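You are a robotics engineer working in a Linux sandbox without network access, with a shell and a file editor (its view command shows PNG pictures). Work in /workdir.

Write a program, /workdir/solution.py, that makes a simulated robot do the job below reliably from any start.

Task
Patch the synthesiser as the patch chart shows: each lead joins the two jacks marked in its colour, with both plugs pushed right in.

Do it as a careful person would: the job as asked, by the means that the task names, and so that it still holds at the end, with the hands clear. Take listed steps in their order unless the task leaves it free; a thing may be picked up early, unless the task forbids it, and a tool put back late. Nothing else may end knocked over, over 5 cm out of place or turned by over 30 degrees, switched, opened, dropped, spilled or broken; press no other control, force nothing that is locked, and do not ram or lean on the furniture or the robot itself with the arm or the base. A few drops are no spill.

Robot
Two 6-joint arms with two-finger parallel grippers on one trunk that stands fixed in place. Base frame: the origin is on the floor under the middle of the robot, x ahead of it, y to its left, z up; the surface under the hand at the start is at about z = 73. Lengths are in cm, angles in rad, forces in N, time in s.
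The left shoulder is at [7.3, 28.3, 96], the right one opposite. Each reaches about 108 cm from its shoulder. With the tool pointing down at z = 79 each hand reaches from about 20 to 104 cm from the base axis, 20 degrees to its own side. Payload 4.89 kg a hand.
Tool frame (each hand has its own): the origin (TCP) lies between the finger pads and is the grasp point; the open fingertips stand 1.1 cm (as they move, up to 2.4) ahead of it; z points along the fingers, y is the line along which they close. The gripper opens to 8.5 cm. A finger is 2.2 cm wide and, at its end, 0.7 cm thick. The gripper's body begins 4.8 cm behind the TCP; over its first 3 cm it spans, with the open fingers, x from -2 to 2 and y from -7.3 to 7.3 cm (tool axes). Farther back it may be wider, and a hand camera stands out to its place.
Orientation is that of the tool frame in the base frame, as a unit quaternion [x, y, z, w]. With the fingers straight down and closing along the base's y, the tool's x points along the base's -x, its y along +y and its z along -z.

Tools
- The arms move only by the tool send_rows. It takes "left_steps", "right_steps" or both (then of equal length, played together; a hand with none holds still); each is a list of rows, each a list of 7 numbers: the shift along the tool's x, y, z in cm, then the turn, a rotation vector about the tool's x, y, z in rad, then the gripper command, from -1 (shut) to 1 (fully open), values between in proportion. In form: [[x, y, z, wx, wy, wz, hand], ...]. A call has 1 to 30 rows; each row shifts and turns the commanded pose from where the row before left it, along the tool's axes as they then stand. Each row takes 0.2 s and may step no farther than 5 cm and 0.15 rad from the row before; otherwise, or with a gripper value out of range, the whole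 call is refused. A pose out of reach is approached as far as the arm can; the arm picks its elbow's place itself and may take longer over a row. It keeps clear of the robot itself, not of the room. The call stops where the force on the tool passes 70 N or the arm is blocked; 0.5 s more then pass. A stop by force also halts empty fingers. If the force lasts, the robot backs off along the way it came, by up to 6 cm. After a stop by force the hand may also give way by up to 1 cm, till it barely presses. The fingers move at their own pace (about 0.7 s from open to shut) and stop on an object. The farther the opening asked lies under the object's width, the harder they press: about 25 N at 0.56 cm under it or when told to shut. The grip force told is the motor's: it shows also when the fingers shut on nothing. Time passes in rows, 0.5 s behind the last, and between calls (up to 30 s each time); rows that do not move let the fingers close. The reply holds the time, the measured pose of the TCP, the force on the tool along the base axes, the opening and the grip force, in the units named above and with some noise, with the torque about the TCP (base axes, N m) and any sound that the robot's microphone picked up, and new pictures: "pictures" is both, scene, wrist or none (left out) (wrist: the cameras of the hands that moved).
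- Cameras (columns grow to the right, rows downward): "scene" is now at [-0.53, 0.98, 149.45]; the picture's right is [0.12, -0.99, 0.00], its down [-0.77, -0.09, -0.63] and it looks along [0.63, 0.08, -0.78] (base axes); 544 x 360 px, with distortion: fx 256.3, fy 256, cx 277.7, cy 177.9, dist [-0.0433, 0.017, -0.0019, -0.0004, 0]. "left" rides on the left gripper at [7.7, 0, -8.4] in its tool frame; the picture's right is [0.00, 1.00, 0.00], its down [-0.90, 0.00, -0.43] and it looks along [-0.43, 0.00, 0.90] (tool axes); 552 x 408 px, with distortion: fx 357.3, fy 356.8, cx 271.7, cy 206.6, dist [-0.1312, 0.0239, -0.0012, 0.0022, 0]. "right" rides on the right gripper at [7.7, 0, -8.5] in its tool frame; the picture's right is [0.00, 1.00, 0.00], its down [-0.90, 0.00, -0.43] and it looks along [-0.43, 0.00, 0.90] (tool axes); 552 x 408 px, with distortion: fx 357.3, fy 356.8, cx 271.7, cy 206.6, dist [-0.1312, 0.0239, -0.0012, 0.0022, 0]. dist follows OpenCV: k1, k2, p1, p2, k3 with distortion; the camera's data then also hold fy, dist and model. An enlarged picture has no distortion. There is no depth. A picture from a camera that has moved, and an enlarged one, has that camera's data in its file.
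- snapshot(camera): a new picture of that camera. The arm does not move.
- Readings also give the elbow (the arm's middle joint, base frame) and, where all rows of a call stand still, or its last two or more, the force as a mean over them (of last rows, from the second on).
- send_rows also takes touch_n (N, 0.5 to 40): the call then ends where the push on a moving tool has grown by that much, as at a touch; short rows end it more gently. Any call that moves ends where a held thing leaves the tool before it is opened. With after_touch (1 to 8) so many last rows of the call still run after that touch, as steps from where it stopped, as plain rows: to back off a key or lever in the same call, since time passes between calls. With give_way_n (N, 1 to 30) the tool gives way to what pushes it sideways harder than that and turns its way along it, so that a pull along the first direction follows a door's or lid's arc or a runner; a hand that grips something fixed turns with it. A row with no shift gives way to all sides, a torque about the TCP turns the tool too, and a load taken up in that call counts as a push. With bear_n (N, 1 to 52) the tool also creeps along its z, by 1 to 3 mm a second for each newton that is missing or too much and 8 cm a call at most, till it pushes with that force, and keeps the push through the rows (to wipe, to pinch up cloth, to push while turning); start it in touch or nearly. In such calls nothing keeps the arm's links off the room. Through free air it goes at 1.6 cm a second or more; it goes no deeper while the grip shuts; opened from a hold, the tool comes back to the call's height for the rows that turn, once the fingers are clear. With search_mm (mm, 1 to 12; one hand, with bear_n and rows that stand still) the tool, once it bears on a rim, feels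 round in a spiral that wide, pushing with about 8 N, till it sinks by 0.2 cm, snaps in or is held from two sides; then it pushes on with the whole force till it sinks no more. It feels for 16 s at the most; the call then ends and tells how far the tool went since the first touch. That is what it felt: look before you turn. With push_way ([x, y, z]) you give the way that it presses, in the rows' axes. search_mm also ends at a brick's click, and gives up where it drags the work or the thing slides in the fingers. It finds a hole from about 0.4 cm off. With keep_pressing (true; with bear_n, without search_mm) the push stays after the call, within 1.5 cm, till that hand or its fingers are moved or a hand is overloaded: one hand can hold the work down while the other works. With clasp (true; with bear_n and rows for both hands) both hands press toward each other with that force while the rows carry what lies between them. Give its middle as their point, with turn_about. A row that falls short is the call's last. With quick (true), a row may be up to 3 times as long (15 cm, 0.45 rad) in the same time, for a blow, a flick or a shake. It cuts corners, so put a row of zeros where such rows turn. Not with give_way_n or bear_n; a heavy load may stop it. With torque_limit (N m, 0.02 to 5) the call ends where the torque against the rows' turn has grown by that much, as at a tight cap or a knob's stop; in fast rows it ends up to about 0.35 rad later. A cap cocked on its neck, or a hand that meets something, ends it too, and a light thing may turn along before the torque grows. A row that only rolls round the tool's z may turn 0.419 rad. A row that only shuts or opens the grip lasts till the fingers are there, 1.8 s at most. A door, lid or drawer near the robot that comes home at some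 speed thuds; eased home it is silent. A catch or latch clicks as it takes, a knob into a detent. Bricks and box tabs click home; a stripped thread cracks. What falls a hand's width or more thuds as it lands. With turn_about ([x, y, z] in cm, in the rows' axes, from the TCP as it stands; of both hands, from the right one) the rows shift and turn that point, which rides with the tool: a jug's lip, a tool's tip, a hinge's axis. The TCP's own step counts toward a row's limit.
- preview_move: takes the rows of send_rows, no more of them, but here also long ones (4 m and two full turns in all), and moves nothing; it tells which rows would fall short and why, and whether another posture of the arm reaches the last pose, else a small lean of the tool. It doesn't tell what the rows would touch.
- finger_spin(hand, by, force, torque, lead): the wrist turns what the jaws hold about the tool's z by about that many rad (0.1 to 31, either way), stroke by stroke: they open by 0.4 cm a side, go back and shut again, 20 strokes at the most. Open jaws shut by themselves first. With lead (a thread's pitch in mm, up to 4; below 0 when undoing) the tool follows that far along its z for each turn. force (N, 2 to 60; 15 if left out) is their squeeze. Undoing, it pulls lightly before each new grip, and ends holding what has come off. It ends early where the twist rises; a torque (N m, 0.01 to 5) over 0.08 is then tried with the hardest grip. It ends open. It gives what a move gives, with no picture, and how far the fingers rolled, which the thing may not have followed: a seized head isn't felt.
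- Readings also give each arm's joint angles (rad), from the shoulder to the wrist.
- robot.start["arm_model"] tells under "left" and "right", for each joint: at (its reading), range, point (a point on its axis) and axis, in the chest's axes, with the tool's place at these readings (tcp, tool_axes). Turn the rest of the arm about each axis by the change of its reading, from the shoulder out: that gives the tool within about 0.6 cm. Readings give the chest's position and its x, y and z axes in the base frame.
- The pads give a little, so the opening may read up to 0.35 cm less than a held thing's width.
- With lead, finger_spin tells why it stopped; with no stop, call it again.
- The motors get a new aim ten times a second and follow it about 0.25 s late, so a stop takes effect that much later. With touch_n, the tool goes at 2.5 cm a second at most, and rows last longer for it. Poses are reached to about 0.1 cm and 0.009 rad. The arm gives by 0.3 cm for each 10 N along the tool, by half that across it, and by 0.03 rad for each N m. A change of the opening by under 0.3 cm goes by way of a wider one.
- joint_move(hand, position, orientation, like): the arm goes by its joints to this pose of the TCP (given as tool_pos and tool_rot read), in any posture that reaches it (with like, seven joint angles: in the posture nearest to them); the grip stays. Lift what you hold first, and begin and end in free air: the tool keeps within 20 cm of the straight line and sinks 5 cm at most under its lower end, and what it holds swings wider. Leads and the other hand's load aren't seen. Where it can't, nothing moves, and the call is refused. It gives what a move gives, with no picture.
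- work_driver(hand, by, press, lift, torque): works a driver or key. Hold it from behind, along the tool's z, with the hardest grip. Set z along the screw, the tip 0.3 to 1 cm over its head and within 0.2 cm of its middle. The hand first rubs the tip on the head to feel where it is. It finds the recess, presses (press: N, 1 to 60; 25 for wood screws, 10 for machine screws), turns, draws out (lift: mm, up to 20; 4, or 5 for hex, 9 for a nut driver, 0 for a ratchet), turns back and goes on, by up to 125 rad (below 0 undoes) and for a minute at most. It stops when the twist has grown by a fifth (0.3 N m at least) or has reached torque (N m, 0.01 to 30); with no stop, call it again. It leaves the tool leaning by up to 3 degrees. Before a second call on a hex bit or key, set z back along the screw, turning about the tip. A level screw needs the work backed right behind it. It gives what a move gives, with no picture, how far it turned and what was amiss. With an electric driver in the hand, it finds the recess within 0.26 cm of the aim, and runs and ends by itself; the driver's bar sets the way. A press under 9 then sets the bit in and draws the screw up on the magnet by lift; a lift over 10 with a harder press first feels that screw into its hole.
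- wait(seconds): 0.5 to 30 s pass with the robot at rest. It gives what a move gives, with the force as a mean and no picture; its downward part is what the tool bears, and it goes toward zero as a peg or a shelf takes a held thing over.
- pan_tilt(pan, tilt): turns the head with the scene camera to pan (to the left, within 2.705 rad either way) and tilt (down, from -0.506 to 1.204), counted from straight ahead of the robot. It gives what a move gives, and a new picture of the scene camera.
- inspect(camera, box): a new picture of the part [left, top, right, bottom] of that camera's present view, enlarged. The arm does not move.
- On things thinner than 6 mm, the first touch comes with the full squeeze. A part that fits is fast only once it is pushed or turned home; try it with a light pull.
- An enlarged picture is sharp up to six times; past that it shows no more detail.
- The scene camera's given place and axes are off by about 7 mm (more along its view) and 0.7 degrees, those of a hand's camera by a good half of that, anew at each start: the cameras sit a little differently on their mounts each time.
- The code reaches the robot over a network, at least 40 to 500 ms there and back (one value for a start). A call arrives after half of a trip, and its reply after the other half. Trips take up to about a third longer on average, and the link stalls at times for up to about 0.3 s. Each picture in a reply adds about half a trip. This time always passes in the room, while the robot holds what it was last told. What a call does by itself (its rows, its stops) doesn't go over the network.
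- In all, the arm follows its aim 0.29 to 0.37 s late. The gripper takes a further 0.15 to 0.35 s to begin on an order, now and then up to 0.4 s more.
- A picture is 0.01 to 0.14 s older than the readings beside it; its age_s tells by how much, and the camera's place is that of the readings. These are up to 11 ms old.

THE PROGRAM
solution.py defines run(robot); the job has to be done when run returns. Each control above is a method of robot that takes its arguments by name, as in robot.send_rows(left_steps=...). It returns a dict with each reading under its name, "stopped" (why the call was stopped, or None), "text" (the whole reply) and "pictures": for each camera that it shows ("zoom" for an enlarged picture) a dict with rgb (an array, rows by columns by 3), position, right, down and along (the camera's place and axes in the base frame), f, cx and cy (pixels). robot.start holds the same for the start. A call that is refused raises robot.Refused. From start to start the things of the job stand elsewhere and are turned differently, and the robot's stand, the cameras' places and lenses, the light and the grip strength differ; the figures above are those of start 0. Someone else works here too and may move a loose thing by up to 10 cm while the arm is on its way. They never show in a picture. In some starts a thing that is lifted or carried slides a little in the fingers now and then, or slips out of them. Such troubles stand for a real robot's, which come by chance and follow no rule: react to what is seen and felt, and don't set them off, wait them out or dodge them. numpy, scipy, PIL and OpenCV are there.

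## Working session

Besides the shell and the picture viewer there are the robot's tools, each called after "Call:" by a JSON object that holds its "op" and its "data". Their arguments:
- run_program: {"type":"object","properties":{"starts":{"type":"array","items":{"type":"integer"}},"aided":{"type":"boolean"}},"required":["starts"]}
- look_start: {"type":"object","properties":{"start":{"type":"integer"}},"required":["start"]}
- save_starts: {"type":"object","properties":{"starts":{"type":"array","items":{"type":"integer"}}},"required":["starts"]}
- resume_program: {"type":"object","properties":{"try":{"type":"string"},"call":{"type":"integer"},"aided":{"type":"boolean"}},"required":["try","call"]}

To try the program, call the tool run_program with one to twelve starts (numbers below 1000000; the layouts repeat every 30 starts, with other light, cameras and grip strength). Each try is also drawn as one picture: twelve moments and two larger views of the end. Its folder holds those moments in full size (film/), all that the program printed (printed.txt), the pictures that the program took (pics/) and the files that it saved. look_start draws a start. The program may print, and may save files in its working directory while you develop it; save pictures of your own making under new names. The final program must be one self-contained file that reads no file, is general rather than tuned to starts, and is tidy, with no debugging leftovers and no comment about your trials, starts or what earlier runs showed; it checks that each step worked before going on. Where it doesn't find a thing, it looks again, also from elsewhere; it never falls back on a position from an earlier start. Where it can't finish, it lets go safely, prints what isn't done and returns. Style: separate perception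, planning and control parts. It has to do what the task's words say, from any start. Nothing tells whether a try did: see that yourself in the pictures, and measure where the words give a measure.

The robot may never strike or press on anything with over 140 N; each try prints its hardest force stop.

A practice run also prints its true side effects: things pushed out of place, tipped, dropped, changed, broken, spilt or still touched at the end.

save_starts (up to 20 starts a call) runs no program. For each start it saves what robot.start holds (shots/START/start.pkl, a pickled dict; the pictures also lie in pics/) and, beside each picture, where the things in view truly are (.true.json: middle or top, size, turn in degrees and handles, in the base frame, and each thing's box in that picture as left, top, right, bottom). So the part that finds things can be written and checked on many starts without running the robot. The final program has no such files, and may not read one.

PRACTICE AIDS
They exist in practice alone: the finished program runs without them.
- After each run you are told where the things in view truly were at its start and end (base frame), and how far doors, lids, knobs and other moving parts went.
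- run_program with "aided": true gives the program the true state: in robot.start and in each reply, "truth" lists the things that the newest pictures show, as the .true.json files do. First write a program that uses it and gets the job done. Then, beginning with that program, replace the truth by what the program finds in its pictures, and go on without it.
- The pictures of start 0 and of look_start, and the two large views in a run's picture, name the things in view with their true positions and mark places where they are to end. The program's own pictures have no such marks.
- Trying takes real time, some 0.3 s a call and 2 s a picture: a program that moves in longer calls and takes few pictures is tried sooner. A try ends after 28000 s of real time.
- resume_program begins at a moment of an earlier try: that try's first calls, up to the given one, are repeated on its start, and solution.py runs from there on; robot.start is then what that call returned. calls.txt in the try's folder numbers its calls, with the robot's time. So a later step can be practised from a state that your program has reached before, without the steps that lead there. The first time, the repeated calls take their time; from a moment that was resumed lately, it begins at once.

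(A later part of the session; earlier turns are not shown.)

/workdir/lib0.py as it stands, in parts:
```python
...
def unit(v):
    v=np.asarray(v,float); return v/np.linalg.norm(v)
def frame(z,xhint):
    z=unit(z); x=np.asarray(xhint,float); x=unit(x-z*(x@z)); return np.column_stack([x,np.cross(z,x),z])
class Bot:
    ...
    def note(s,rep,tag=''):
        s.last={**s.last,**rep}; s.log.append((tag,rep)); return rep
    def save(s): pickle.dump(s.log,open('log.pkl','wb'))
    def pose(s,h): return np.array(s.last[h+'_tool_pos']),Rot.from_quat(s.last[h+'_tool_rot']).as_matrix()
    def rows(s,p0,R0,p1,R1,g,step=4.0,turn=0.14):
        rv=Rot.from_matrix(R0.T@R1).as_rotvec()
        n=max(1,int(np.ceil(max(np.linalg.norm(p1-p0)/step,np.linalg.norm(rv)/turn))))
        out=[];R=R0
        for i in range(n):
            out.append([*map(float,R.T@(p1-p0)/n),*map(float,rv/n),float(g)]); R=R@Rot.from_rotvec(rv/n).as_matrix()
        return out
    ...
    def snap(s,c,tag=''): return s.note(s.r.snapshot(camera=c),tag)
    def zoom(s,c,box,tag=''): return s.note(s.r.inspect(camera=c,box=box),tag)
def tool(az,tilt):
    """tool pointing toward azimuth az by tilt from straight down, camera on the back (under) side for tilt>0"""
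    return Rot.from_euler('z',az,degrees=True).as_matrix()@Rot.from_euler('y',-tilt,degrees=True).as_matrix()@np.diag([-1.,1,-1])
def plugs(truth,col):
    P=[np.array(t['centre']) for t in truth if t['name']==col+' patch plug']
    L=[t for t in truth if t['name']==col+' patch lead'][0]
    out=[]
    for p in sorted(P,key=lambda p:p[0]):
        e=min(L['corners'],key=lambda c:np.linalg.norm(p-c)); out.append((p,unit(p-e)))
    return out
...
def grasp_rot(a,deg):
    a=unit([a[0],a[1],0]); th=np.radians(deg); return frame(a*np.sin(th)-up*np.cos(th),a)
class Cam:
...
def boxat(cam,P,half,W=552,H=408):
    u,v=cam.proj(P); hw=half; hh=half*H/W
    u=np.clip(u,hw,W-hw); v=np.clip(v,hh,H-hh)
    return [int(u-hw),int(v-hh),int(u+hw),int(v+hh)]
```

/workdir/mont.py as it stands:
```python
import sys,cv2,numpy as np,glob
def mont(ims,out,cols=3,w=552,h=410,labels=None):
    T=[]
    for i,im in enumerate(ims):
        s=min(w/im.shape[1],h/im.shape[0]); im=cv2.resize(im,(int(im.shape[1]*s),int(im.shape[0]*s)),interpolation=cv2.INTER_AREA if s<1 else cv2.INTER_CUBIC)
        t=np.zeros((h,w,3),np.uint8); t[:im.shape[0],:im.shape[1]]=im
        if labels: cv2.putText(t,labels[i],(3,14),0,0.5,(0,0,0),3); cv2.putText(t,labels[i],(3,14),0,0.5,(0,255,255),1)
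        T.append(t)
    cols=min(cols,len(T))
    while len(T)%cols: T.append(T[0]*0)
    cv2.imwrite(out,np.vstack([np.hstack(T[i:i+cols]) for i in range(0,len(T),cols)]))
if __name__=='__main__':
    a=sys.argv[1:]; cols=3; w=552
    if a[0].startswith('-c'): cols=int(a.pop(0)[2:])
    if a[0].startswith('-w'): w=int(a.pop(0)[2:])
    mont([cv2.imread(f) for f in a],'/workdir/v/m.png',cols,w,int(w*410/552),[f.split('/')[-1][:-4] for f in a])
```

View /workdir/v/m.png

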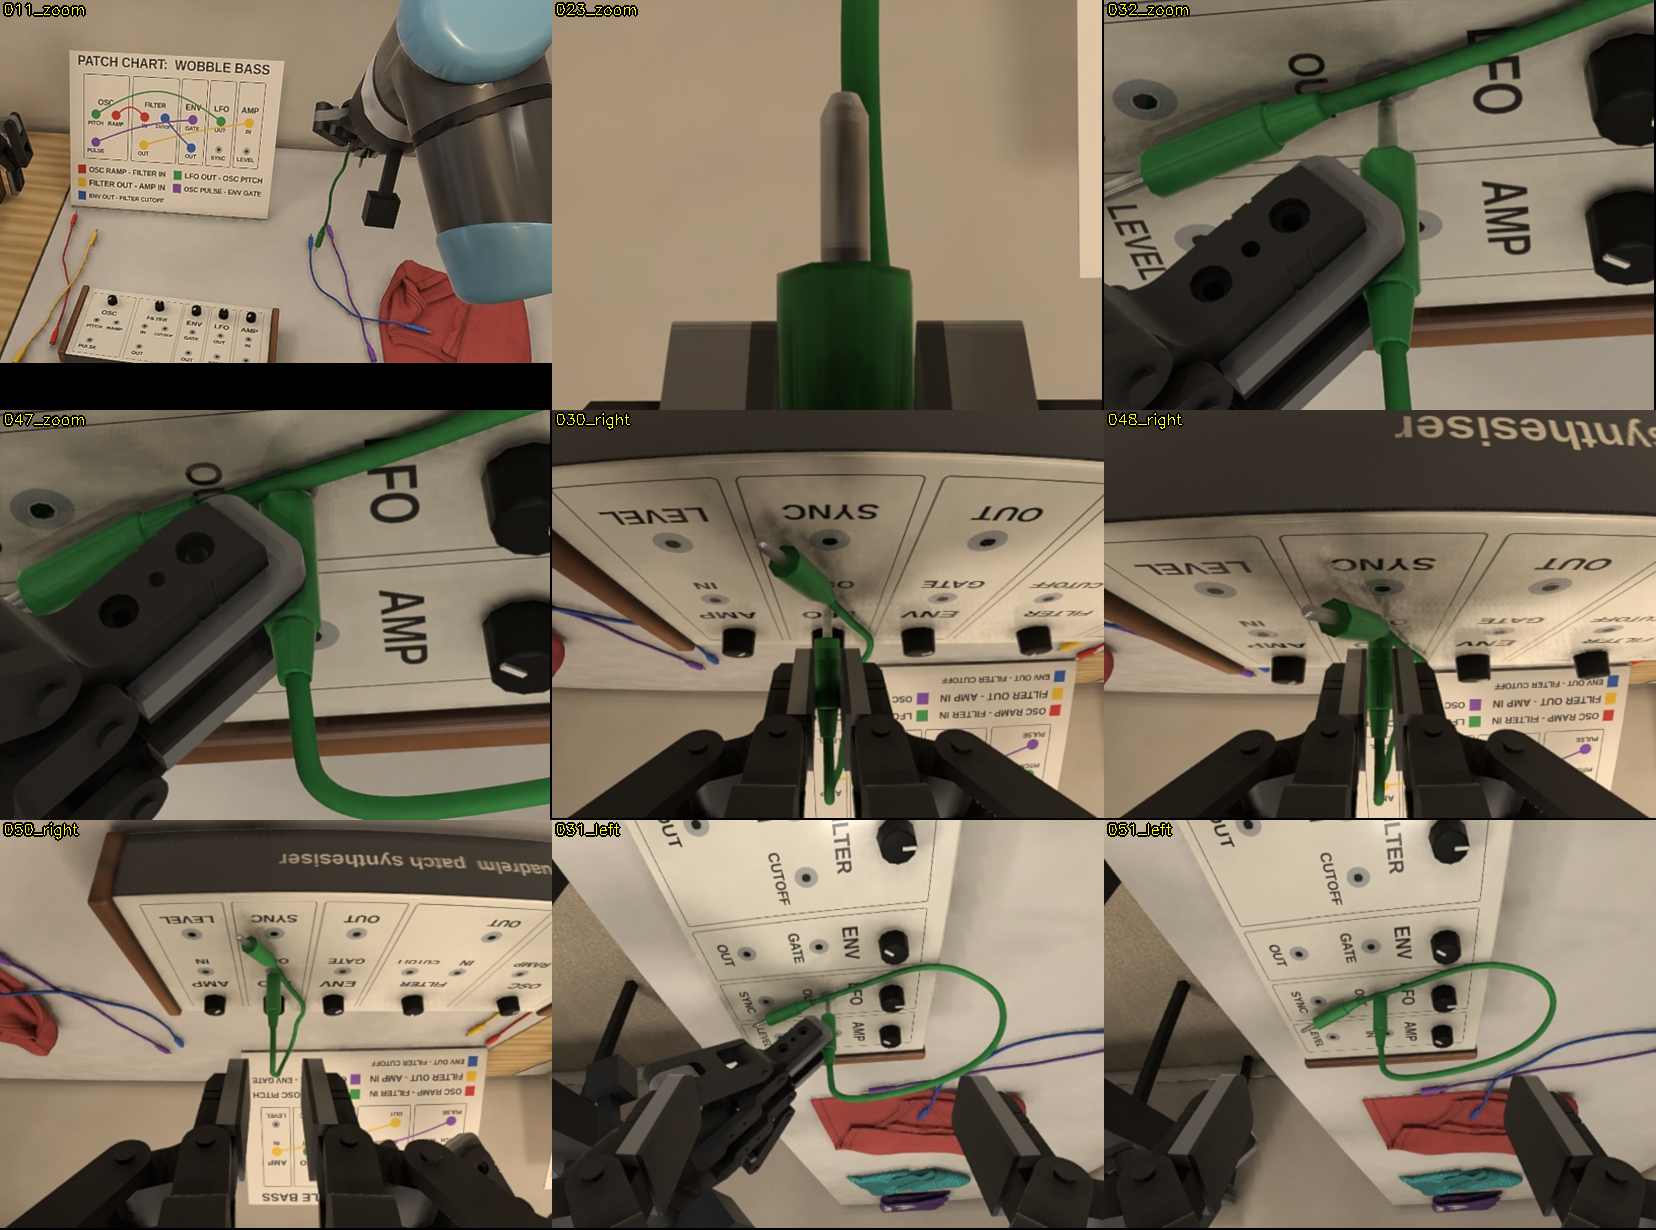

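```bash
cd /workdir; cat >> lib0.py <<'EOF'
def both(b,goals,step=3.0,turn=0.13,tag='',hold=0,**kw):
    S={h:b.pose(h) for h in goals}
    n=1
    for h,(p,R) in goals.items():
        n=max(n,np.linalg.norm(p-S[h][0])/step,Rot.from_matrix(S[h][1].T@R).magnitude()/turn)
    n=int(np.ceil(n)); rows={}
    for h,(p,R) in goals.items():
        p0,R0=S[h]; rv=Rot.from_matrix(R0.T@R).as_rotvec(); Rc=R0; rows[h]=[]
        for i in range(n):
            rows[h].append([*map(float,Rc.T@(p-p0)/n),*map(float,rv/n),float(b.grip[h])]); Rc=Rc@Rot.from_rotvec(rv/n).as_matrix()
        rows[h]+=[[0]*6+[b.grip[h]]]*hold
    for i in range(0,n+hold,30):
        rep=b.note(b.r.send_rows(**{h+'_steps':r[i:i+30] for h,r in rows.items()},**kw),tag)
        if rep['stopped']: print('STOP',rep['stopped']); break
    for h,(p,R) in goals.items():
        e=np.linalg.norm(b.pose(h)[0]-p)
        if e>0.5 or rep['stopped']: print(tag,h,'SHORT',e.round(1),rep[h+'_joint angles'],rep['text'].split('\n')[-1])
    return rep
EOF
cat > solution.py <<'EOF'
import sys; sys.path.insert(0,'/workdir')
from lib0 import *
c=np.array([58.6,9.4,78]); an=np.radians(-92.492); u=np.array([np.cos(an),np.sin(an),0]); v=np.cross(up,u)
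JU=dict(pitch=(-12.753,.18),ramp=(-9.354,.18),fin=(-4.556,.18),cut=(-1.158,.18),gate=(3.448,.18),lfo=(8.046,.18),ain=(12.636,.18),pulse=(-12.755,-4.22),fout=(-4.555,-4.22),eout=(3.45,-4.22))
def jack(n): return c+JU[n][0]*u+JU[n][1]*v
CORNER=np.array([-1.1,0,2.4]); AX=unit([1,0,1]); FW=unit([-1,0,1])
TIP=CORNER-1.0*FW+(1.9+1.4)*AX
def mv(b,h,p,R=None,**k):
    R=b.pose(h)[1] if R is None else R
    return both(b,{h:(np.asarray(p,float),R)},**k)
def fine(b,h,p,R):
    mv(b,h,p,R,step=1.5); return mv(b,h,p,R)
def grip(b,h,g,**k):
    b.grip[h]=g; return b.note(b.r.send_rows(**{h+'_steps':[[0]*6+[g]]},**k),'grip')
def low(b,col):
    r=b.snap('scene'); P=[(t['centre'],t['tilt']) for t in r['truth'] if t['name']==col+' patch plug']
    return min(P,key=lambda p:p[0][2])
def lowc(b,col,h,tag):
    r=b.snap(h,tag); P=[(t['centre'],t['tilt']) for t in r['truth'] if t['name']==col+' patch plug']
    return min(P,key=lambda p:p[0][2]),Cam(r['pictures'][h])
def take(b,h,col,guess,az):
    R=tool(az,45); f=R@FW
    b.grip[h]=0.0
    mv(b,h,guess-2.5*up-R@TIP-10*f,R); b.note(b.r.wait(seconds=3))
    (p,t),cam=lowc(b,col,h,'hang'); p=np.array(p); print('hang',p,t,'guess',guess.round(1))
    mv(b,h,p-2.5*up-R@TIP-3*f,R,step=2,hold=3)
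    (p,t),cam=lowc(b,col,h,'hang'); p=np.array(p); print('hang',p,t)
    b.zoom(h,boxat(cam,p,130),'hangz')
    fine(b,h,p-2.5*up-R@TIP,R)
    r=grip(b,h,-1); (p,t),cam=lowc(b,col,h,'held'); q,R=b.pose(h)
    b.zoom(h,[176,200,366,400],'heldz')
    tip=R.T@(np.array(p)-2.5*up-q); print('took',r[h+'_finger_gap'],t,(tip-TIP).round(2)); tip[1]=0
    return tip
def insert(b,h,J,tip,az,col):
    R=tool(az,45); f=R@FW
    mv(b,h,J+up*2.5-R@tip,R,step=1.5,pictures='wrist',tag='hover')
    fine(b,h,J+up*0.3-R@tip,R); mv(b,h,J+up*0.3-R@tip,R,pictures='wrist',tag='hover')
    out=[]
    for i in range(14):
        r=b.note(b.r.send_rows(**{h+'_steps':[[*map(float,R.T@(-up*0.2)),0,0,0,-1]]+[[0]*6+[-1]]*2}),'push')
        q,Rm=b.pose(h); out.append((round(float((q+Rm@tip-J)[2]),2),r[h+'_force'][2]))
        if r[h+'_force'][2]>14: break
    print(out,(q+Rm@tip-J).round(2),r[h+'_force']); 
    r=b.snap(h,'in'); grip(b,h,-0.6)
    q,_=b.pose(h); mv(b,h,q-f*4+up*2.5,R,step=1); r=mv(b,h,q-f*10+up*10,R,pictures='wrist',tag='after')
    print([(t['centre'],t['tilt']) for t in r['truth'] if t['name']==col+' patch plug'])
def lead(b,col,A,jl,jr,first,truth):
    B='left' if A=='right' else 'right'; s={'left':1,'right':-1}
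    p,a=plugs(truth,col)[0]
    R=grasp_rot(a,0); b.grip[A]=-0.5
    g=p+0.2*unit(-a)
    mv(b,A,[*b.pose(A)[0][:2],105]); mv(b,A,[g[0],g[1],100],R); mv(b,A,g+up*5,R); fine(b,A,g+up*3.3,R)
    mv(b,A,g+up*1,R,step=0.2,touch_n=4); r=grip(b,A,-1); print('pick',r[A+'_finger_gap'])
    mv(b,A,g+up*15,R,step=1.5)
    H=np.array([55,9+s[A]*22,98.])
    RA=tool(-s[A]*20,45); fA=RA@FW
    mv(b,A,H+up*27-fA*8,RA,step=2)
    tips={}
    tips[B]=take(b,B,col,H,-s[B]*45)
    RB=tool(-s[B]*45,45)
    b.snap('scene')
    M=np.array([55,9+s[A]*8,98.]); side=np.array([0,s[A],0.])
    both(b,{B:(M+up*20-side*6-RB@TIP,RB),A:(M+side*10+up*6-RA@TIP,RA)},step=1.5,pictures='scene')
    grip(b,A,0); mv(b,A,b.pose(A)[0]-fA*8+side*3,RA)
    tips[A]=take(b,A,col,M,-s[A]*45)
    M=np.array([50,9,102.])
    G={h:(M+np.array([0,s[h]*8,0])-tool(-s[h]*45,45)@TIP,tool(-s[h]*45,45)) for h in s}
    both(b,G,step=1.5,pictures='both',tag='present')
    J={'left':jack(jl),'right':jack(jr)}; o='left' if first=='right' else 'right'
    az={h:-2.5-s[h]*20 for h in s}
    Rs={h:tool(az[h],45) for h in s}
    both(b,{first:(J[first]+up*8-v*6-Rs[first]@TIP,Rs[first]),o:(J[first]-u*s[o]*17-v*6+up*12-Rs[o]@TIP,Rs[o])},step=1.5)
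    insert(b,first,J[first],tips[first],az[first],col)
    mv(b,first,[45,9+s[first]*30,105],tool(0,45))
    mv(b,o,J[o]+up*8-v*5-Rs[o]@TIP,Rs[o],step=1.5)
    insert(b,o,J[o],tips[o],az[o],col)
    mv(b,o,[45,9+s[o]*30,105],tool(0,45))
    b.zoom('scene',[200,110,350,210],'done')
def run(robot):
    b=Bot(robot); T=robot.start['truth']
    lead(b,'green','right','pitch','lfo','right',T)
    lead(b,'red','left','ramp','fin','right',T)
    b.save()
EOF
```

```text
(no output)
```

Call:
{"op": "run_program", "data": {"starts": [0], "aided": true}}

```text
start 0: the program ran to its end; ended at 276 s after 163 calls; force stops 3, the hardest at 82 N; side effects: none; picture: runs/012_start0/film.png
truly, at the start (base frame, cm): red patch lead middle [74.3, 32.0, 73.2]; red patch plug middle [58.1, 29.9, 73.5], turned 93.0 degrees; red patch plug middle [90.4, 34.3, 73.5], turned -122.0 degrees; yellow patch lead middle [69.1, 31.1, 73.4]; yellow patch plug middle [53.1, 34.8, 73.5], turned -103.0 degrees; yellow patch plug middle [85.3, 28.9, 73.5], turned 87.0 degrees; blue patch lead middle [75.1, -19.7, 73.5]; blue patch plug middle [67.3, -32.7, 74.2], turned 27.0 degrees; blue patch plug middle [89.3, -14.7, 73.5], turned 89.0 degrees; green patch lead middle [61.9, -11.9, 73.2]; green patch plug middle [46.3, -16.9, 73.5], turned 109.0 degrees; green patch plug middle [77.5, -7.0, 73.5], turned -75.0 degrees; purple patch lead middle [77.1, -21.5, 73.2]; purple patch plug middle [61.0, -24.3, 73.5], turned -83.0 degrees; purple patch plug middle [93.3, -18.6, 73.5], turned 102.0 degrees; synthesiser oscillator knob middle [63.6, 20.3, 78.7], turned to 0.0 degrees (shut 0.0, open 280.0)
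truly, at the end (base frame, cm): red patch lead middle [74.7, 31.6, 73.3]; red patch plug middle [58.3, 31.7, 73.5], turned 96.0 degrees; red patch plug middle [91.0, 32.5, 73.5], turned -95.0 degrees; yellow patch lead middle [69.1, 31.3, 73.4]; yellow patch plug middle [53.1, 34.8, 73.5], turned -104.0 degrees; yellow patch plug middle [85.3, 29.0, 73.5], turned 84.0 degrees; blue patch lead middle [75.1, -19.7, 73.5]; blue patch plug middle [67.3, -32.7, 74.2], turned 29.0 degrees; blue patch plug middle [89.3, -14.7, 73.5], turned 89.0 degrees; green patch lead middle [63.3, 14.1, 80.8]; green patch plug middle [56.0, 5.3, 78.5], turned 89.0 degrees; green patch plug middle [59.5, 22.6, 79.2], turned 45.0 degrees; purple patch lead middle [77.1, -21.5, 73.2]; purple patch plug middle [61.0, -24.3, 73.5], turned -83.0 degrees; purple patch plug middle [93.3, -18.6, 73.5], turned 102.0 degrees; synthesiser amplifier knob middle [62.3, -3.0, 78.7], turned to 0.0 degrees (shut 0.0, open 280.0)
truly, parts that move: synthesiser oscillator knob turns from 0 (shut) to 280 (open) degrees: 0 at the start, 0 to 0 on the way, 0 at the end; synthesiser amplifier knob turns from 0 (shut) to 280 (open) degrees: 0 at the start, 0 to 0 on the way, 0 at the end; synthesiser modulator knob turns from 0 (shut) to 280 (open) degrees: 140 at the start, 140 to 140 on the way, 140 at the end; synthesiser envelope knob turns from 0 (shut) to 280 (open) degrees: 0 at the start, 0 to 0 on the way, 0 at the end; synthesiser filter knob turns from 0 (shut) to 280 (open) degrees: 140 at the start, 140 to 140 on the way, 140 at the end
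h as was asked; the commanded pose now lies on the row's line, as far along as the tool got
 left SHORT 2.0 [-0.028, 0.496, 0.0, 2.058, 2.552, 1.564, 0.021] stopped in row 4 (left hand): the force on the tool changed by as much as was asked; the commanded pose now lies on the row's line, as far along as the tool got
pick 0.01
hang [58.1 29.9 73.5] 90 guess [55. 31. 98.]
STOP stopped in row 13 (right hand): the force on the tool passed its limit at 70 N (the readings are from after the stop); the commanded pose is now the measured one
 right SHORT 5.5 [0.806, 0.923, 0.0, 1.573, 3.283, 1.588, 0.012] stopped in row 13 (right hand): the force on the tool passed its limit at 70 N (the readings are from after the stop); the commanded pose is now the measured one
hang [58.1 29.9 73.5] 90
STOP stopped in row 5 (right hand): the force on the tool passed its limit at 73 N (the readings are from after the stop); the commanded pose is now the measured one
 right SHORT 3.7 [0.827, 1.019, 0.0, 1.442, 3.264, 1.721, 0.009] stopped in row 5 (right hand): the force on the tool passed its limit at 73 N (the readings are from after the stop); the commanded pose is now the measured one
STOP stopped in row 2 (right hand): the force on the tool passed its limit at 82 N (the readings are from after the stop); the commanded pose is now the measured one
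 right SHORT 3.6 [0.815, 1.023, 0.0, 1.433, 3.267, 1.691, 0.012] stopped in row 2 (right hand): the force on the tool passed its limit at 82 N (the readings are from after the stop); the commanded pose is now the measured one
took 6.28 90 [1.96 2.22 3.45]
 right SHORT 1.3 [0.572, 0.168, 0.0, 1.562, 2.491, 1.396, -0.154] stops so far: 3, the hardest at 82 N
hang [90.4 34.3 73.5] 90 guess [55. 17. 98.]
hang [90.4 34.3 73.5] 90
took 0.0 90 [-1.04 -0.88  1.42]
present left SHORT 0.6 [-0.042, -0.278, 0.0, 2.37, 2.683, 1.03, -0.654] stops so far: 3, the hardest at 82 N
[(0.16, -0.2), (-0.02, 0.2), (-0.24, 0.6), (-0.44, 0.3), (-0.59, 1.0), (-0.79, -0.3), (-1.0, 0.4), (-1.2, -0.4), (-1.39, 0.0), (-1.62, -0.1), (-1.85, 0.5), (-2.04, -0.3), (-2.2, 0.2), (-2.41, -0.5)] [ 0.07  0.13 -2.41] [-0.1, 1.0, -0.5]
[([58.3, 31.7, 73.5], 90), ([91.0, 32.5, 73.5], 90)]
[(0.15, 0.1), (-0.14, 0.2), (-0.28, 0.2), (-0.44, -0.1), (-0.66, 0.3), (-0.83, -0.3), (-1.02, -0.3), (-1.22, 0.3), (-1.42, 0.6), (-1.66, -0.3), (-1.9, 0.9), (-2.01, 2.0), (-2.0, 6.0), (-2.0, 10.6)] [ 0.09 -0.09 -2.  ] [-0.1, -1.4, 10.6]
[([58.3, 31.7, 73.5], 90), ([91.0, 32.5, 73.5], 90)]
```

```bash
cd /workdir; head -20 runs/012_start0/printed.txt | cut -c1-330 | grep -v '^STOP'; ls -l --time-style=full-iso runs/012_start0/pics/*.png | awk '{print substr($7,1,8),$9}' | sed 's#runs/012_start0/pics/##' | head -24 | tr '\n' ' '
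```

```text
 right SHORT 0.9 [0.271, 0.435, 0.0, 2.236, 2.669, 1.573, -0.037] stopped in row 9 (right hand): the force on the tool changed by as much as was asked; the commanded pose now lies on the row's line, as far along as the tool got
pick 1.02
hang [ 55.6 -12.9  99.1] 2 guess [ 55. -13.  98.]
hang [ 55.6 -12.9  99.1] 2
took 0.94 1 [ 0.02 -0.04  0.05]
hang [54.9  1.4 99.3] 23 guess [55.  1. 98.]
hang [54.9  1.4 99.3] 23
took 1.01 5 [-0.03  0.02  0.21]
[(0.12, -0.9), (0.02, 0.2), (-0.03, 3.2), (-0.07, 6.7), (-0.07, 8.9), (-0.07, 11.5), (-0.09, 17.6)] [-0.01 -0.07 -0.09] [0.9, 0.7, 17.6]
 right SHORT 0.8 [0.588, 0.6, 0.0, 2.152, 3.492, 1.77, 0.209] head pan, tilt: [0.12, 0.888]
[([59.7, 3.1, 78.8], 70), ([53.2, 18.6, 92.5], 1)]
[(0.07, 0.2), (-0.17, 0.6), (-0.31, 2.4), (-0.59, 2.9), (-0.71, 3.9), (-0.8, 5.8), (-0.87, 7.9), (-1.13, 7.4), (-1.35, 8.5), (-1.35, 11.0), (-1.35, 13.1), (-1.36, 17.0)] [-0.03  0.06 -1.36] [-0.7, -0.8, 17.0]
 left SHORT 0.7 [-0.068, 0.531, 0.0, 2.539, 3.784, 1.255, -0.346] head pan, tilt: [0.12, 0.888]
[([56.4, 5.0, 78.5], 90), ([59.4, 22.2, 79.1], 1)]
 left SHORT 2.0 [-0.028, 0.496, 0.0, 2.058, 2.552, 1.564, 0.021] stopped in row 4 (left hand): the force on the tool changed by as much as was asked; the commanded pose now lies on the row's line, as far along as the tool got
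pick 0.01
hang [58.1 29.9 73.5] 90 guess [55. 31. 98.]
00:00:00 000_left.png 00:00:00 000_right.png 00:00:00 000_scene.png 00:00:00 016_left.png 00:00:00 018_left.png 00:00:00 019_zoom.png 00:00:00 024_left.png 00:00:00 025_zoom.png 00:00:00 026_scene.png 00:00:00 027_scene.png 00:00:00 033_right.png 00:00:00 036_right.png 00:00:00 037_zoom.png 00:00:00 041_right.png 00:00:00 042_zoom.png 00:00:00 043_left.png 00:00:00 043_right.png 00:00:00 043_scene.png 00:00:00 045_right.png 00:00:00 049_right.png 00:00:00 059_right.png 00:00:00 063_right.png 00:00:00 067_left.png 00:00:00 071_left.png 
```

```bash
cd /workdir/runs/012_start0/pics; ls *.png | tr '\n' ' '; python3 /workdir/mont.py -c4 -w440 018_left.png 025_zoom.png 026_scene.png 027_scene.png 036_right.png 042_zoom.png 043_left.png 043_right.png 043_scene.png 049_right.png 059_right.png 071_left.png
```

```text
000_left.png 000_right.png 000_scene.png 016_left.png 018_left.png 019_zoom.png 024_left.png 025_zoom.png 026_scene.png 027_scene.png 033_right.png 036_right.png 037_zoom.png 041_right.png 042_zoom.png 043_left.png 043_right.png 043_scene.png 045_right.png 049_right.png 059_right.png 063_right.png 067_left.png 071_left.png 087_left.png 091_left.png 093_zoom.png 109_right.png 111_right.png 112_zoom.png 117_right.png 118_zoom.png 119_scene.png 120_scene.png 121_scene.png 126_left.png 129_left.png 130_zoom.png 134_left.png 135_zoom.png 136_left.png 136_right.png 136_scene.png 137_left.png 137_right.png 137_scene.png 139_right.png 142_right.png 159_right.png 162_right.png 166_left.png 169_left.png 186_left.png 189_left.png 192_zoom.png 
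```

View /workdir/v/m.png

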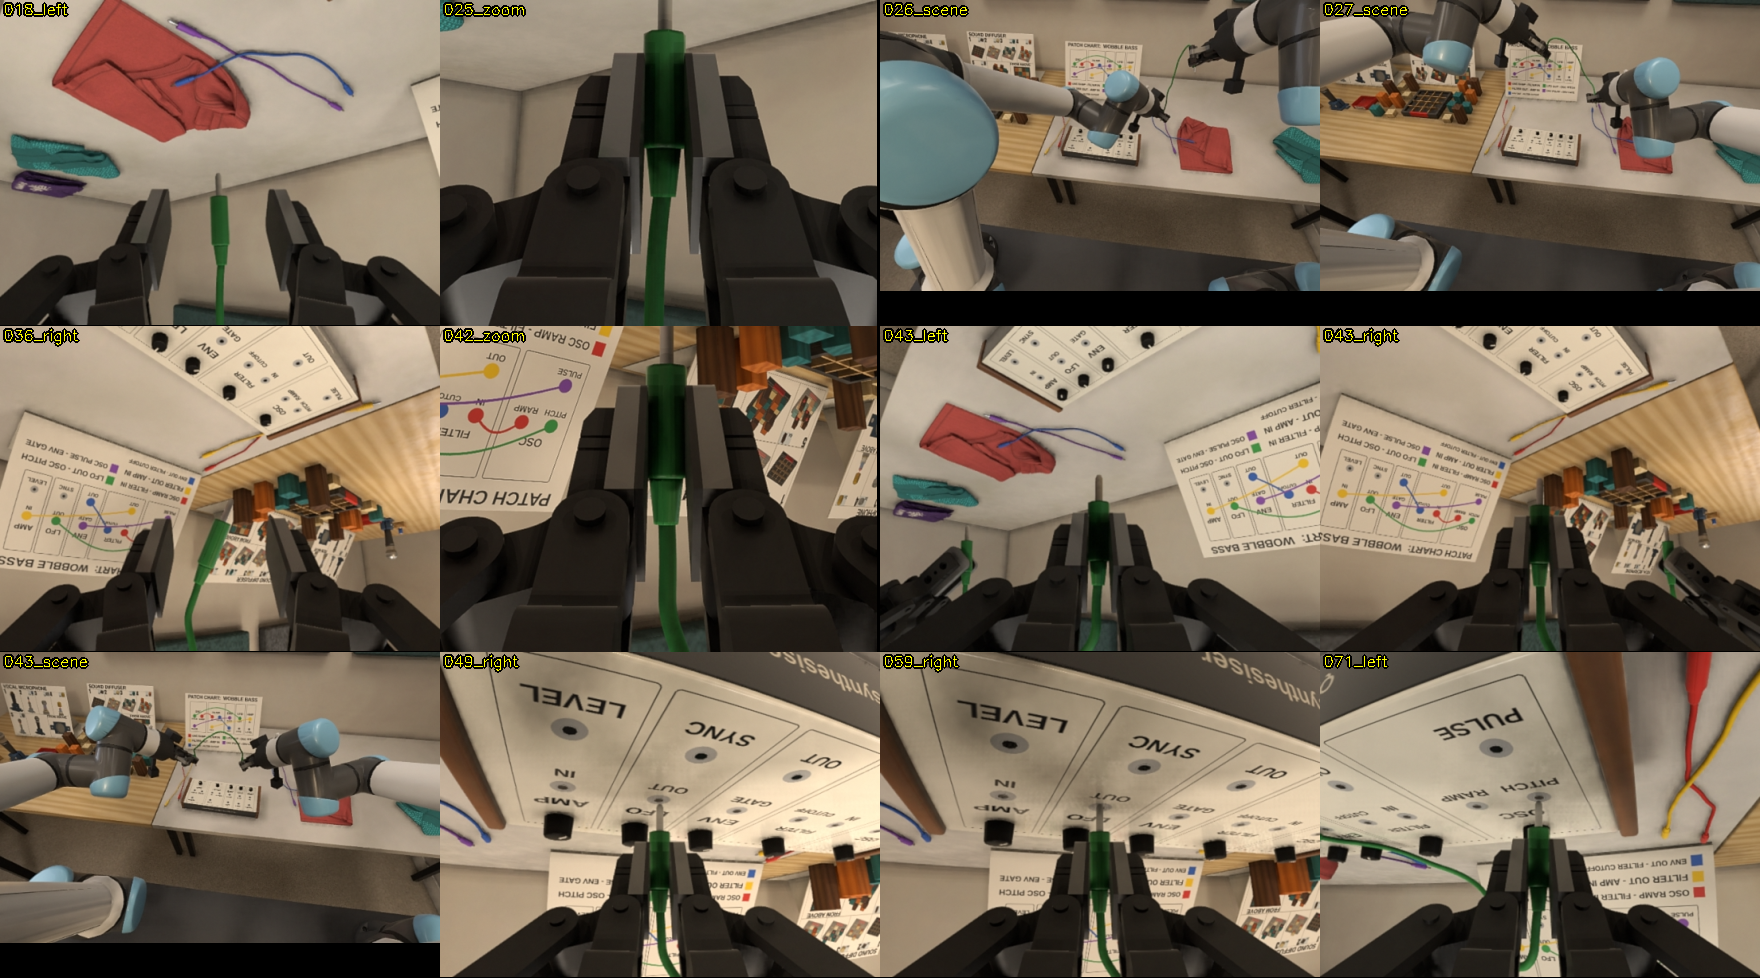

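```bash
mkdir -p /workdir/src; cd /workdir; cat > src/a_base.py <<'EOF'
"""Patch a synthesiser as its patch chart shows.

For each lead, one hand picks a plug off the table (the other raises the end of the synthesiser
if that stands on the lead). The hands then take the plugs from the hanging lead in turn, so
that each holds one upright, measure each other's plug, and push them into the marked jacks.

Lengths are in cm. The file has four parts: geometry, perception, planning and control.
"""
import itertools

import cv2
import numpy as np
from scipy.optimize import least_squares
from scipy.spatial.transform import Rotation

# ======================================================================================
# Geometry
# ======================================================================================

UP = np.array([0.0, 0.0, 1.0])
HANDS = ("left", "right")
OTHER = {"left": "right", "right": "left"}
SIDE = {"left": 1.0, "right": -1.0}          # sign of y on a hand's own side
TABLE_Z = 73.0

# The synthesiser, from the middle of its panel: to the right, to the back, up.
JACKS = {
    "OSC PITCH": (-12.7, 0.2), "OSC RAMP": (-9.3, 0.2), "FILTER IN": (-4.5, 0.2),
    "FILTER CUTOFF": (-1.1, 0.2), "ENV GATE": (3.5, 0.2), "LFO OUT": (8.1, 0.2), "AMP IN": (12.7, 0.2),
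    "OSC PULSE": (-12.7, -4.2), "FILTER OUT": (-4.5, -4.2), "ENV OUT": (3.5, -4.2),
    "LFO SYNC": (8.1, -4.2), "AMP LEVEL": (12.7, -4.2),
}
JACK_PLACES = np.array([[u, v, 0.0] for u, v in JACKS.values()])
KNOB_PLACES = np.array([[u, 4.6, 0.8] for u in (-11.0, -2.8, 3.5, 8.1, 12.7)])
PANEL_HALF = np.array([16.0, 7.5])
CASE_HALF = np.array([17.2, 7.7])
CASE_HEIGHT, CHEEK_RISE, CHEEK_MIDDLE = 5.0, 0.4, 16.6

# A plug, along its axis from the shoulder that comes to rest on the panel.
PIN_LENGTH, BARREL_LENGTH, SLEEVE_LENGTH = 1.4, 2.6, 1.0
BARREL_RADIUS, SLEEVE_RADII, CABLE_RADIUS = 0.48, (0.38, 0.26), 0.19
CABLE_LENGTH = 28.0

# The hand, in its tool frame.
FINGER_REACH, FINGER_HALF_WIDTH, FINGER_THICKNESS, WIDEST_GAP = 2.4, 1.1, 0.7, 8.5
CAMERA_PLACE = np.array([7.7, 0.0, -8.45])
CAMERA_PITCH = 25.5


def unit(vector):
    vector = np.asarray(vector, float)
    return vector / np.linalg.norm(vector)


def level(vector):
    """The horizontal direction of a vector."""
    return unit([vector[0], vector[1], 0.0])


def turned(axis, degrees):
    return Rotation.from_rotvec(unit(axis) * np.radians(degrees)).as_matrix()


def angle_between(a, b):
    return np.degrees(np.arccos(np.clip(unit(a) @ unit(b), -1, 1)))


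def tool_axes(heading, lean):
    """The fingers point down, leaning toward the heading (degrees); the camera trails behind."""
    return turned(UP, heading) @ turned([0, -1, 0], lean) @ np.diag([-1.0, 1.0, -1.0])


class Frame:
    """A place with three axes (the columns of a rotation matrix)."""

    def __init__(self, origin, axes):
        self.origin, self.axes = np.asarray(origin, float), np.asarray(axes, float)

    def at(self, local):
        return self.origin + np.asarray(local, float) @ self.axes.T

    def local(self, points):
        return (np.asarray(points, float) - self.origin) @ self.axes

    def shifted(self, shift):
        return Frame(self.origin + shift, self.axes)

    @staticmethod
    def placing(local, point, axes):
        """The frame with these axes that has its local point at the given point."""
        return Frame(np.asarray(point, float) - axes @ local, axes)


class Synth(Frame):
    """The panel's frame. The heading (degrees) is the way from its front to its back."""

    def __init__(self, x, y, heading, z=TABLE_Z + CASE_HEIGHT):
        super().__init__([x, y, z], turned(UP, heading - 90.0))
        self.heading = heading

    def jack(self, name):
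        return self.at([*JACKS[name], 0.0])

    def nudged(self, right, back, degrees):
        x, y, z = self.at([right, back, 0.0])
        return Synth(x, y, self.heading + degrees, z)


class Plug:
    """The middle of a plug's shoulder and the way its pin points."""

    def __init__(self, shoulder, axis):
        self.shoulder, self.axis = np.asarray(shoulder, float), unit(axis)

    def along(self, distance):
        return self.shoulder + distance * self.axis

    @property
    def tip(self):
        return self.along(PIN_LENGTH)

    @property
    def middle(self):
        return self.along(-BARREL_LENGTH / 2)

    def seen_from(self, frame):
        return Plug(frame.local(self.shoulder), self.axis @ frame.axes)

    def carried_by(self, frame):
        return Plug(frame.at(self.shoulder), frame.axes @ self.axis)


class Trouble(Exception):
    """A step did not work."""


EOF
cat > src/b_view.py <<'EOF'
# ======================================================================================
# Perception: pictures
# ======================================================================================

class View:
    """A picture with its camera. The mount error is a shift and a turn in the camera's axes."""

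    def __init__(self, picture, mount_error=np.zeros(6), white=np.ones(3)):
        self.picture, self.white = picture, white
        self.rgb = picture.get("rgb")
        u, _, vt = np.linalg.svd(np.column_stack([picture["right"], picture["down"], picture["along"]]))
        given = Frame(picture["position"], u @ vt)
        self.camera = Frame(given.at(mount_error[:3]),
                            given.axes @ Rotation.from_rotvec(mount_error[3:]).as_matrix())
        self.focal = np.array([picture["f"], picture.get("fy", picture["f"])], float)
        self.centre = np.array([picture["cx"], picture["cy"]], float)
        self.distortion = np.array(picture.get("dist", np.zeros(5)), float)
        self.size = np.array(self.rgb.shape[1::-1])

    def _distort(self, flat):
        k1, k2, p1, p2, k3 = self.distortion
        x, y = flat[..., 0], flat[..., 1]
        r2 = np.minimum(x * x + y * y, 2.0)
        radial = 1 + r2 * (k1 + r2 * (k2 + r2 * k3))
        return np.stack([x * radial + 2 * p1 * x * y + p2 * (r2 + 2 * x * x),
                         y * radial + p1 * (r2 + 2 * y * y) + 2 * p2 * x * y], -1)

    def pixel(self, points):
        local = self.camera.local(points)
        return self._distort(local[..., :2] / np.maximum(local[..., 2:], 1e-3)) * self.focal + self.centre

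    def ray(self, pixels):
        """Rays through pixels, scaled to unit depth."""
        seen = (np.asarray(pixels, float) - self.centre) / self.focal
        flat = seen.copy()
        for _ in range(12):
            flat += seen - self._distort(flat)
        return np.concatenate([flat, np.ones_like(flat[..., :1])], -1) @ self.camera.axes.T

    def on_level(self, pixels, z):
        rays = self.ray(pixels)
        return self.camera.origin + rays * (z - self.camera.origin[2]) / rays[..., 2:]

    def shows(self, pixels, margin=1.0):
        return np.all((pixels >= margin) & (pixels <= self.size - 1 - margin), -1)

    def pixels_per_cm(self, point):
        return self.focal[0] / self.camera.local(point)[2]

    def box_around(self, points, margin=0.0, smallest=90):
        """The part of the picture that holds these points, for an enlarged picture."""
        pixels = self.pixel(points).reshape(-1, 2)
        half = np.maximum(np.ptp(pixels, axis=0) / 2 + margin, smallest / 2 * self.size / self.size[0])
        half = np.minimum(half, self.size / 2)
        middle = np.clip((pixels.min(0) + pixels.max(0)) / 2, half, self.size - half)
        return [int(round(edge)) for edge in (*(middle - half), *(middle + half))]

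    def brightness(self):
        return np.log(self.rgb.astype(np.float32).mean(2) + 12.0)

    def balanced(self):
        return self.rgb.astype(np.float32) / self.white.astype(np.float32)

    def resample(self, image, points):
        """The image's values at these points in space, and whether each is in the picture."""
        pixels = self.pixel(points).astype(np.float32)
        return sample(image, pixels), self.shows(pixels)


def sample(image, pixels):
    pixels = np.clip(pixels, -1e4, 1e4).astype(np.float32)
    return cv2.remap(image, pixels[..., 0], pixels[..., 1], cv2.INTER_LINEAR, borderMode=cv2.BORDER_REPLICATE)


def blur(image, sigma):
    return cv2.GaussianBlur(image, (0, 0), sigma)


def grid(half_width, half_depth, step, z=0.0):
    """Points of a level rectangle: columns run along the first axis, rows along the second."""
    columns, rows = (np.arange(-round(half / step), round(half / step) + 1) * step
                     for half in (half_width, half_depth))
    u, v = np.meshgrid(columns, rows)
    return np.stack([u, v, np.full_like(u, z)], -1)


def peak(scores):
    """Column, row (between the samples) and height of the highest score."""
    row, column = np.unravel_index(np.argmax(scores), scores.shape)

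    def refined(line, i):
        if not 0 < i < len(line) - 1:
            return float(i)
        return i + 0.5 * (line[i - 1] - line[i + 1]) / min(line[i - 1] + line[i + 1] - 2 * line[i], -1e-9)

    return np.array([refined(scores[row], column), refined(scores[:, column], row)]), scores[row, column]


EOF
cat > src/c_synth.py <<'EOF'
# ======================================================================================
# Perception: the synthesiser
# ======================================================================================

def find_case(view):
    """Rough place of the synthesiser in a view from the head: a pale panel with dark knobs
    between two dark cheeks, over a dark front. None if there is no such thing."""
    step = 0.4
    shape = grid(19.5, 12.5, step)
    u, v = np.abs(shape[..., 0]), shape[..., 1]
    model = np.zeros(u.shape, np.float32)
    model[(u < CASE_HALF[0]) & (v < CASE_HALF[1]) & (v > -CASE_HALF[1] - 3.0)] = -0.8
    model[(u < PANEL_HALF[0]) & (v < -PANEL_HALF[1]) & (v > -PANEL_HALF[1] - 3.0)] = -1.2
    model[(u < PANEL_HALF[0]) & (np.abs(v) < PANEL_HALF[1])] = 0.1
    for knob in KNOB_PLACES:
        model[np.hypot(shape[..., 0] - knob[0], (v - knob[1] - 0.6) / 1.4) < 0.9] = -1.5
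    model, brightness, best = blur(model, 0.8), view.brightness(), (0.6, None)
    area = grid(60.0, 50.0, step)
    for heading in np.arange(-45.0, 45.1, 2.5):
        trial = Synth(65.0, 0.0, heading)
        plan, _ = view.resample(brightness, trial.at(area))
        place, score = peak(cv2.matchTemplate(plan, model, cv2.TM_CCOEFF_NORMED))
        if score > best[0]:
            best = score, trial.nudged(*(area[0, 0, :2] - shape[0, 0, :2] + place * step), 0.0)
    return best[1]


def jack_likeness(view, synth, points, step):
    """How much each point of a grid on the panel looks like a jack: a dark hole in a grey ring."""
    radius = np.linalg.norm(grid(0.8, 0.8, step)[..., :2], axis=-1)
    model = blur(np.where(radius < 0.2, -1.0, np.where(radius < 0.52, -0.45, 0.0)).astype(np.float32), 0.06 / step)
    plan, shown = view.resample(view.rgb.astype(np.float32).mean(2), synth.at(points))
    border = len(model) // 2
    scores = cv2.matchTemplate(cv2.copyMakeBorder(plan, *[border] * 4, cv2.BORDER_REPLICATE), model,
                               cv2.TM_CCOEFF_NORMED)
    return scores * cv2.erode(shown.astype(np.uint8), np.ones(model.shape, np.uint8))


def find_jacks(view, synth, reach):
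    """The jacks' pixels in a view, by their number, when the panel is within reach of its guess."""
    step = 0.08
    area = grid(14.0 + reach, 5.5 + reach, step)
    likeness = np.maximum(jack_likeness(view, synth, area, step), 0) ** 3
    slack = cv2.dilate(likeness, np.ones((5, 5), np.uint8))
    shifts, best = grid(reach, reach, step)[..., :2], (-1.0, None)
    for degrees in np.arange(-3.0, 3.1, 0.75):
        places = (JACK_PLACES @ turned(UP, degrees).T)[:, :2]
        total = sum(sample(slack, (place + shifts - area[0, 0, :2]) / step) for place in places)
        where, score = peak(blur(total, 1.5))
        if score > best[0]:
            best = score, places + shifts[0, 0] + where * step
    found, fine = {}, 0.03
    for number, place in enumerate(best[1]):
        patch = grid(1.3, 1.3, fine) + [*place, 0.0]
        inner = slice(28, -28)
        where, score = peak(jack_likeness(view, synth, patch, fine)[inner, inner])
        if score > 0.8:
            found[number] = view.pixel(synth.at(patch[inner, inner][0, 0] + [*(where * fine), 0.0]))
    return found


def adjust(sightings, synth):
    """The panel's place and each camera's mount error, from (camera, view, jack pixels)."""
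    cameras = sorted({camera for camera, _, _ in sightings})
    spread = np.concatenate([np.repeat([0.8, 0.015] if camera == "scene" else [0.4, 0.008], 3) for camera in cameras])

    def unpack(x):
        return Synth(*x[:4]), dict(zip(cameras, x[4:].reshape(-1, 6)))

    def misses(x):
        panel, errors = unpack(x)
        pixel_misses = [View(view.picture, errors[camera]).pixel(panel.at(JACK_PLACES[list(jacks)]))
                        - list(jacks.values()) for camera, view, jacks in sightings]
        return np.r_[np.concatenate(pixel_misses).ravel() / 0.15, x[4:] / spread, (x[3] - synth.origin[2]) / 0.3]

    start = np.r_[synth.origin[:2], synth.heading, synth.origin[2], np.zeros(len(spread))]
    fit = least_squares(misses, start, loss="soft_l1", f_scale=2.0, x_scale="jac")
    return (*unpack(fit.x), 0.15 * np.median(np.abs(fit.fun[:-len(spread) - 1])))


EOF
cat > dev.py <<'EOF'
import glob,json,pickle,cv2,numpy as np,time,sys
for f in sorted(glob.glob('/workdir/src/*.py')): exec(compile(open(f).read(),f,'exec'))
from mont import mont
def start(s): return pickle.load(open(f'/workdir/shots/{s}/start.pkl','rb'))
def truth(s):
    T={}
    for c in ['scene','left','right']:
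        for t in json.load(open(f'/workdir/shots/{s}/pics/000_{c}.true.json'))['things']: T[(t['name'],tuple(t['centre']))]=t
    return list(T.values())
def pic(f):
    p=json.load(open(f[:-4]+'.json')); p['rgb']=cv2.imread(f)[:,:,::-1].copy(); return p
np.set_printoptions(precision=2,suppress=True,linewidth=160)
EOF
cat > t1.py <<'EOF'
from dev import *
ims=[];S={}
for s in range(30):
    v=View(start(s)['pictures']['scene']); t0=time.time(); sy=find_case(v); S[s]=(*sy.origin[:2],sy.heading)
    kn=[t['centre'] for t in truth(s) if 'knob' in t['name']]
    err=[np.min(np.linalg.norm(sy.at(KNOB_PLACES)[:,:2]-k[:2],axis=1)).round(1) for k in kn]
    g=grid(42,36,0.25,-5)[::-1]
    im,_=v.resample(v.rgb,sy.at(g)); im=np.clip(im*(170/np.median(im)),0,255).astype(np.uint8)
    def px(p): return (int((p[0]+42)/.25),int((36-p[1])/.25))
    cv2.rectangle(im,px(-CASE_HALF),px(CASE_HALF),(0,255,255),1)
    ims.append(im[:,:,::-1].copy())
    col=im[:,168].mean(1); edge=36-0.25*(200+np.argmax(col[200:]<100))
    print(s,sy.origin[:2].round(0),sy.heading,err,'edge',edge,end=' | ')
pickle.dump(S,open('synths.pkl','wb'))
mont(ims,'v/a.png',6,320,275,[str(s) for s in range(30)])
EOF
python3 t1.py | sed 's/np.float64//g'
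```

```text
0 [58.  9.] -2.5 [(0.6)] edge -18.25 | 1 [58. -1.] 7.5 [(0.9), (0.9)] edge -18.25 | 2 [57. -2.] -22.5 [(0.3)] edge -23.0 | 3 [73. -1.] -10.0 [(0.7)] edge -28.0 | 4 [80.  0.] 7.5 [(1.5)] edge -26.0 | 5 [54.  3.] -7.5 [(1.1)] edge -22.5 | 6 [64.  4.] 5.0 [(0.7), (0.7)] edge -24.0 | 7 [70.  7.] -7.5 [] edge -26.0 | 8 [59.  4.] -2.5 [] edge -22.5 | 9 [51.  4.] 0.0 [(1.4)] edge -20.25 | 10 [63.  3.] 7.5 [(1.6)] edge -21.25 | 11 [64.  9.] 5.0 [] edge -24.0 | 12 [63. -7.] -15.0 [(1.6)] edge -27.75 | 13 [67.  2.] 2.5 [(1.5)] edge -30.5 | 14 [58. -8.] 7.5 [(1.2), (1.3)] edge -19.5 | 15 [77. -8.] -5.0 [(0.6)] edge -27.0 | 16 [56.  8.] 7.5 [(0.7)] edge -26.25 | 17 [49.  9.] 5.0 [(1.0)] edge -20.0 | 18 [63. 13.] -2.5 [(0.9)] edge -27.25 | 19 [56.  8.] -2.5 [(0.9)] edge -21.5 | 20 [57.  1.] -2.5 [] edge -26.75 | 21 [60. -6.] 10.0 [(1.5)] edge -18.75 | 22 [57.  7.] -10.0 [(1.0)] edge -21.25 | 23 [64.  4.] 2.5 [(1.1)] edge -24.75 | 24 [58.  5.] 0.0 [(2.4)] edge -21.5 | 25 [65. -1.] 0.0 [(1.0)] edge -24.75 | 26 [69. -2.] -5.0 [] edge -23.5 | 27 [63. -1.] -12.5 [(0.8)] edge -27.5 | 28 [55.  8.] -7.5 [(0.7)] edge -20.25 | 29 [62.  7.] -5.0 [] edge -25.25 | 
```

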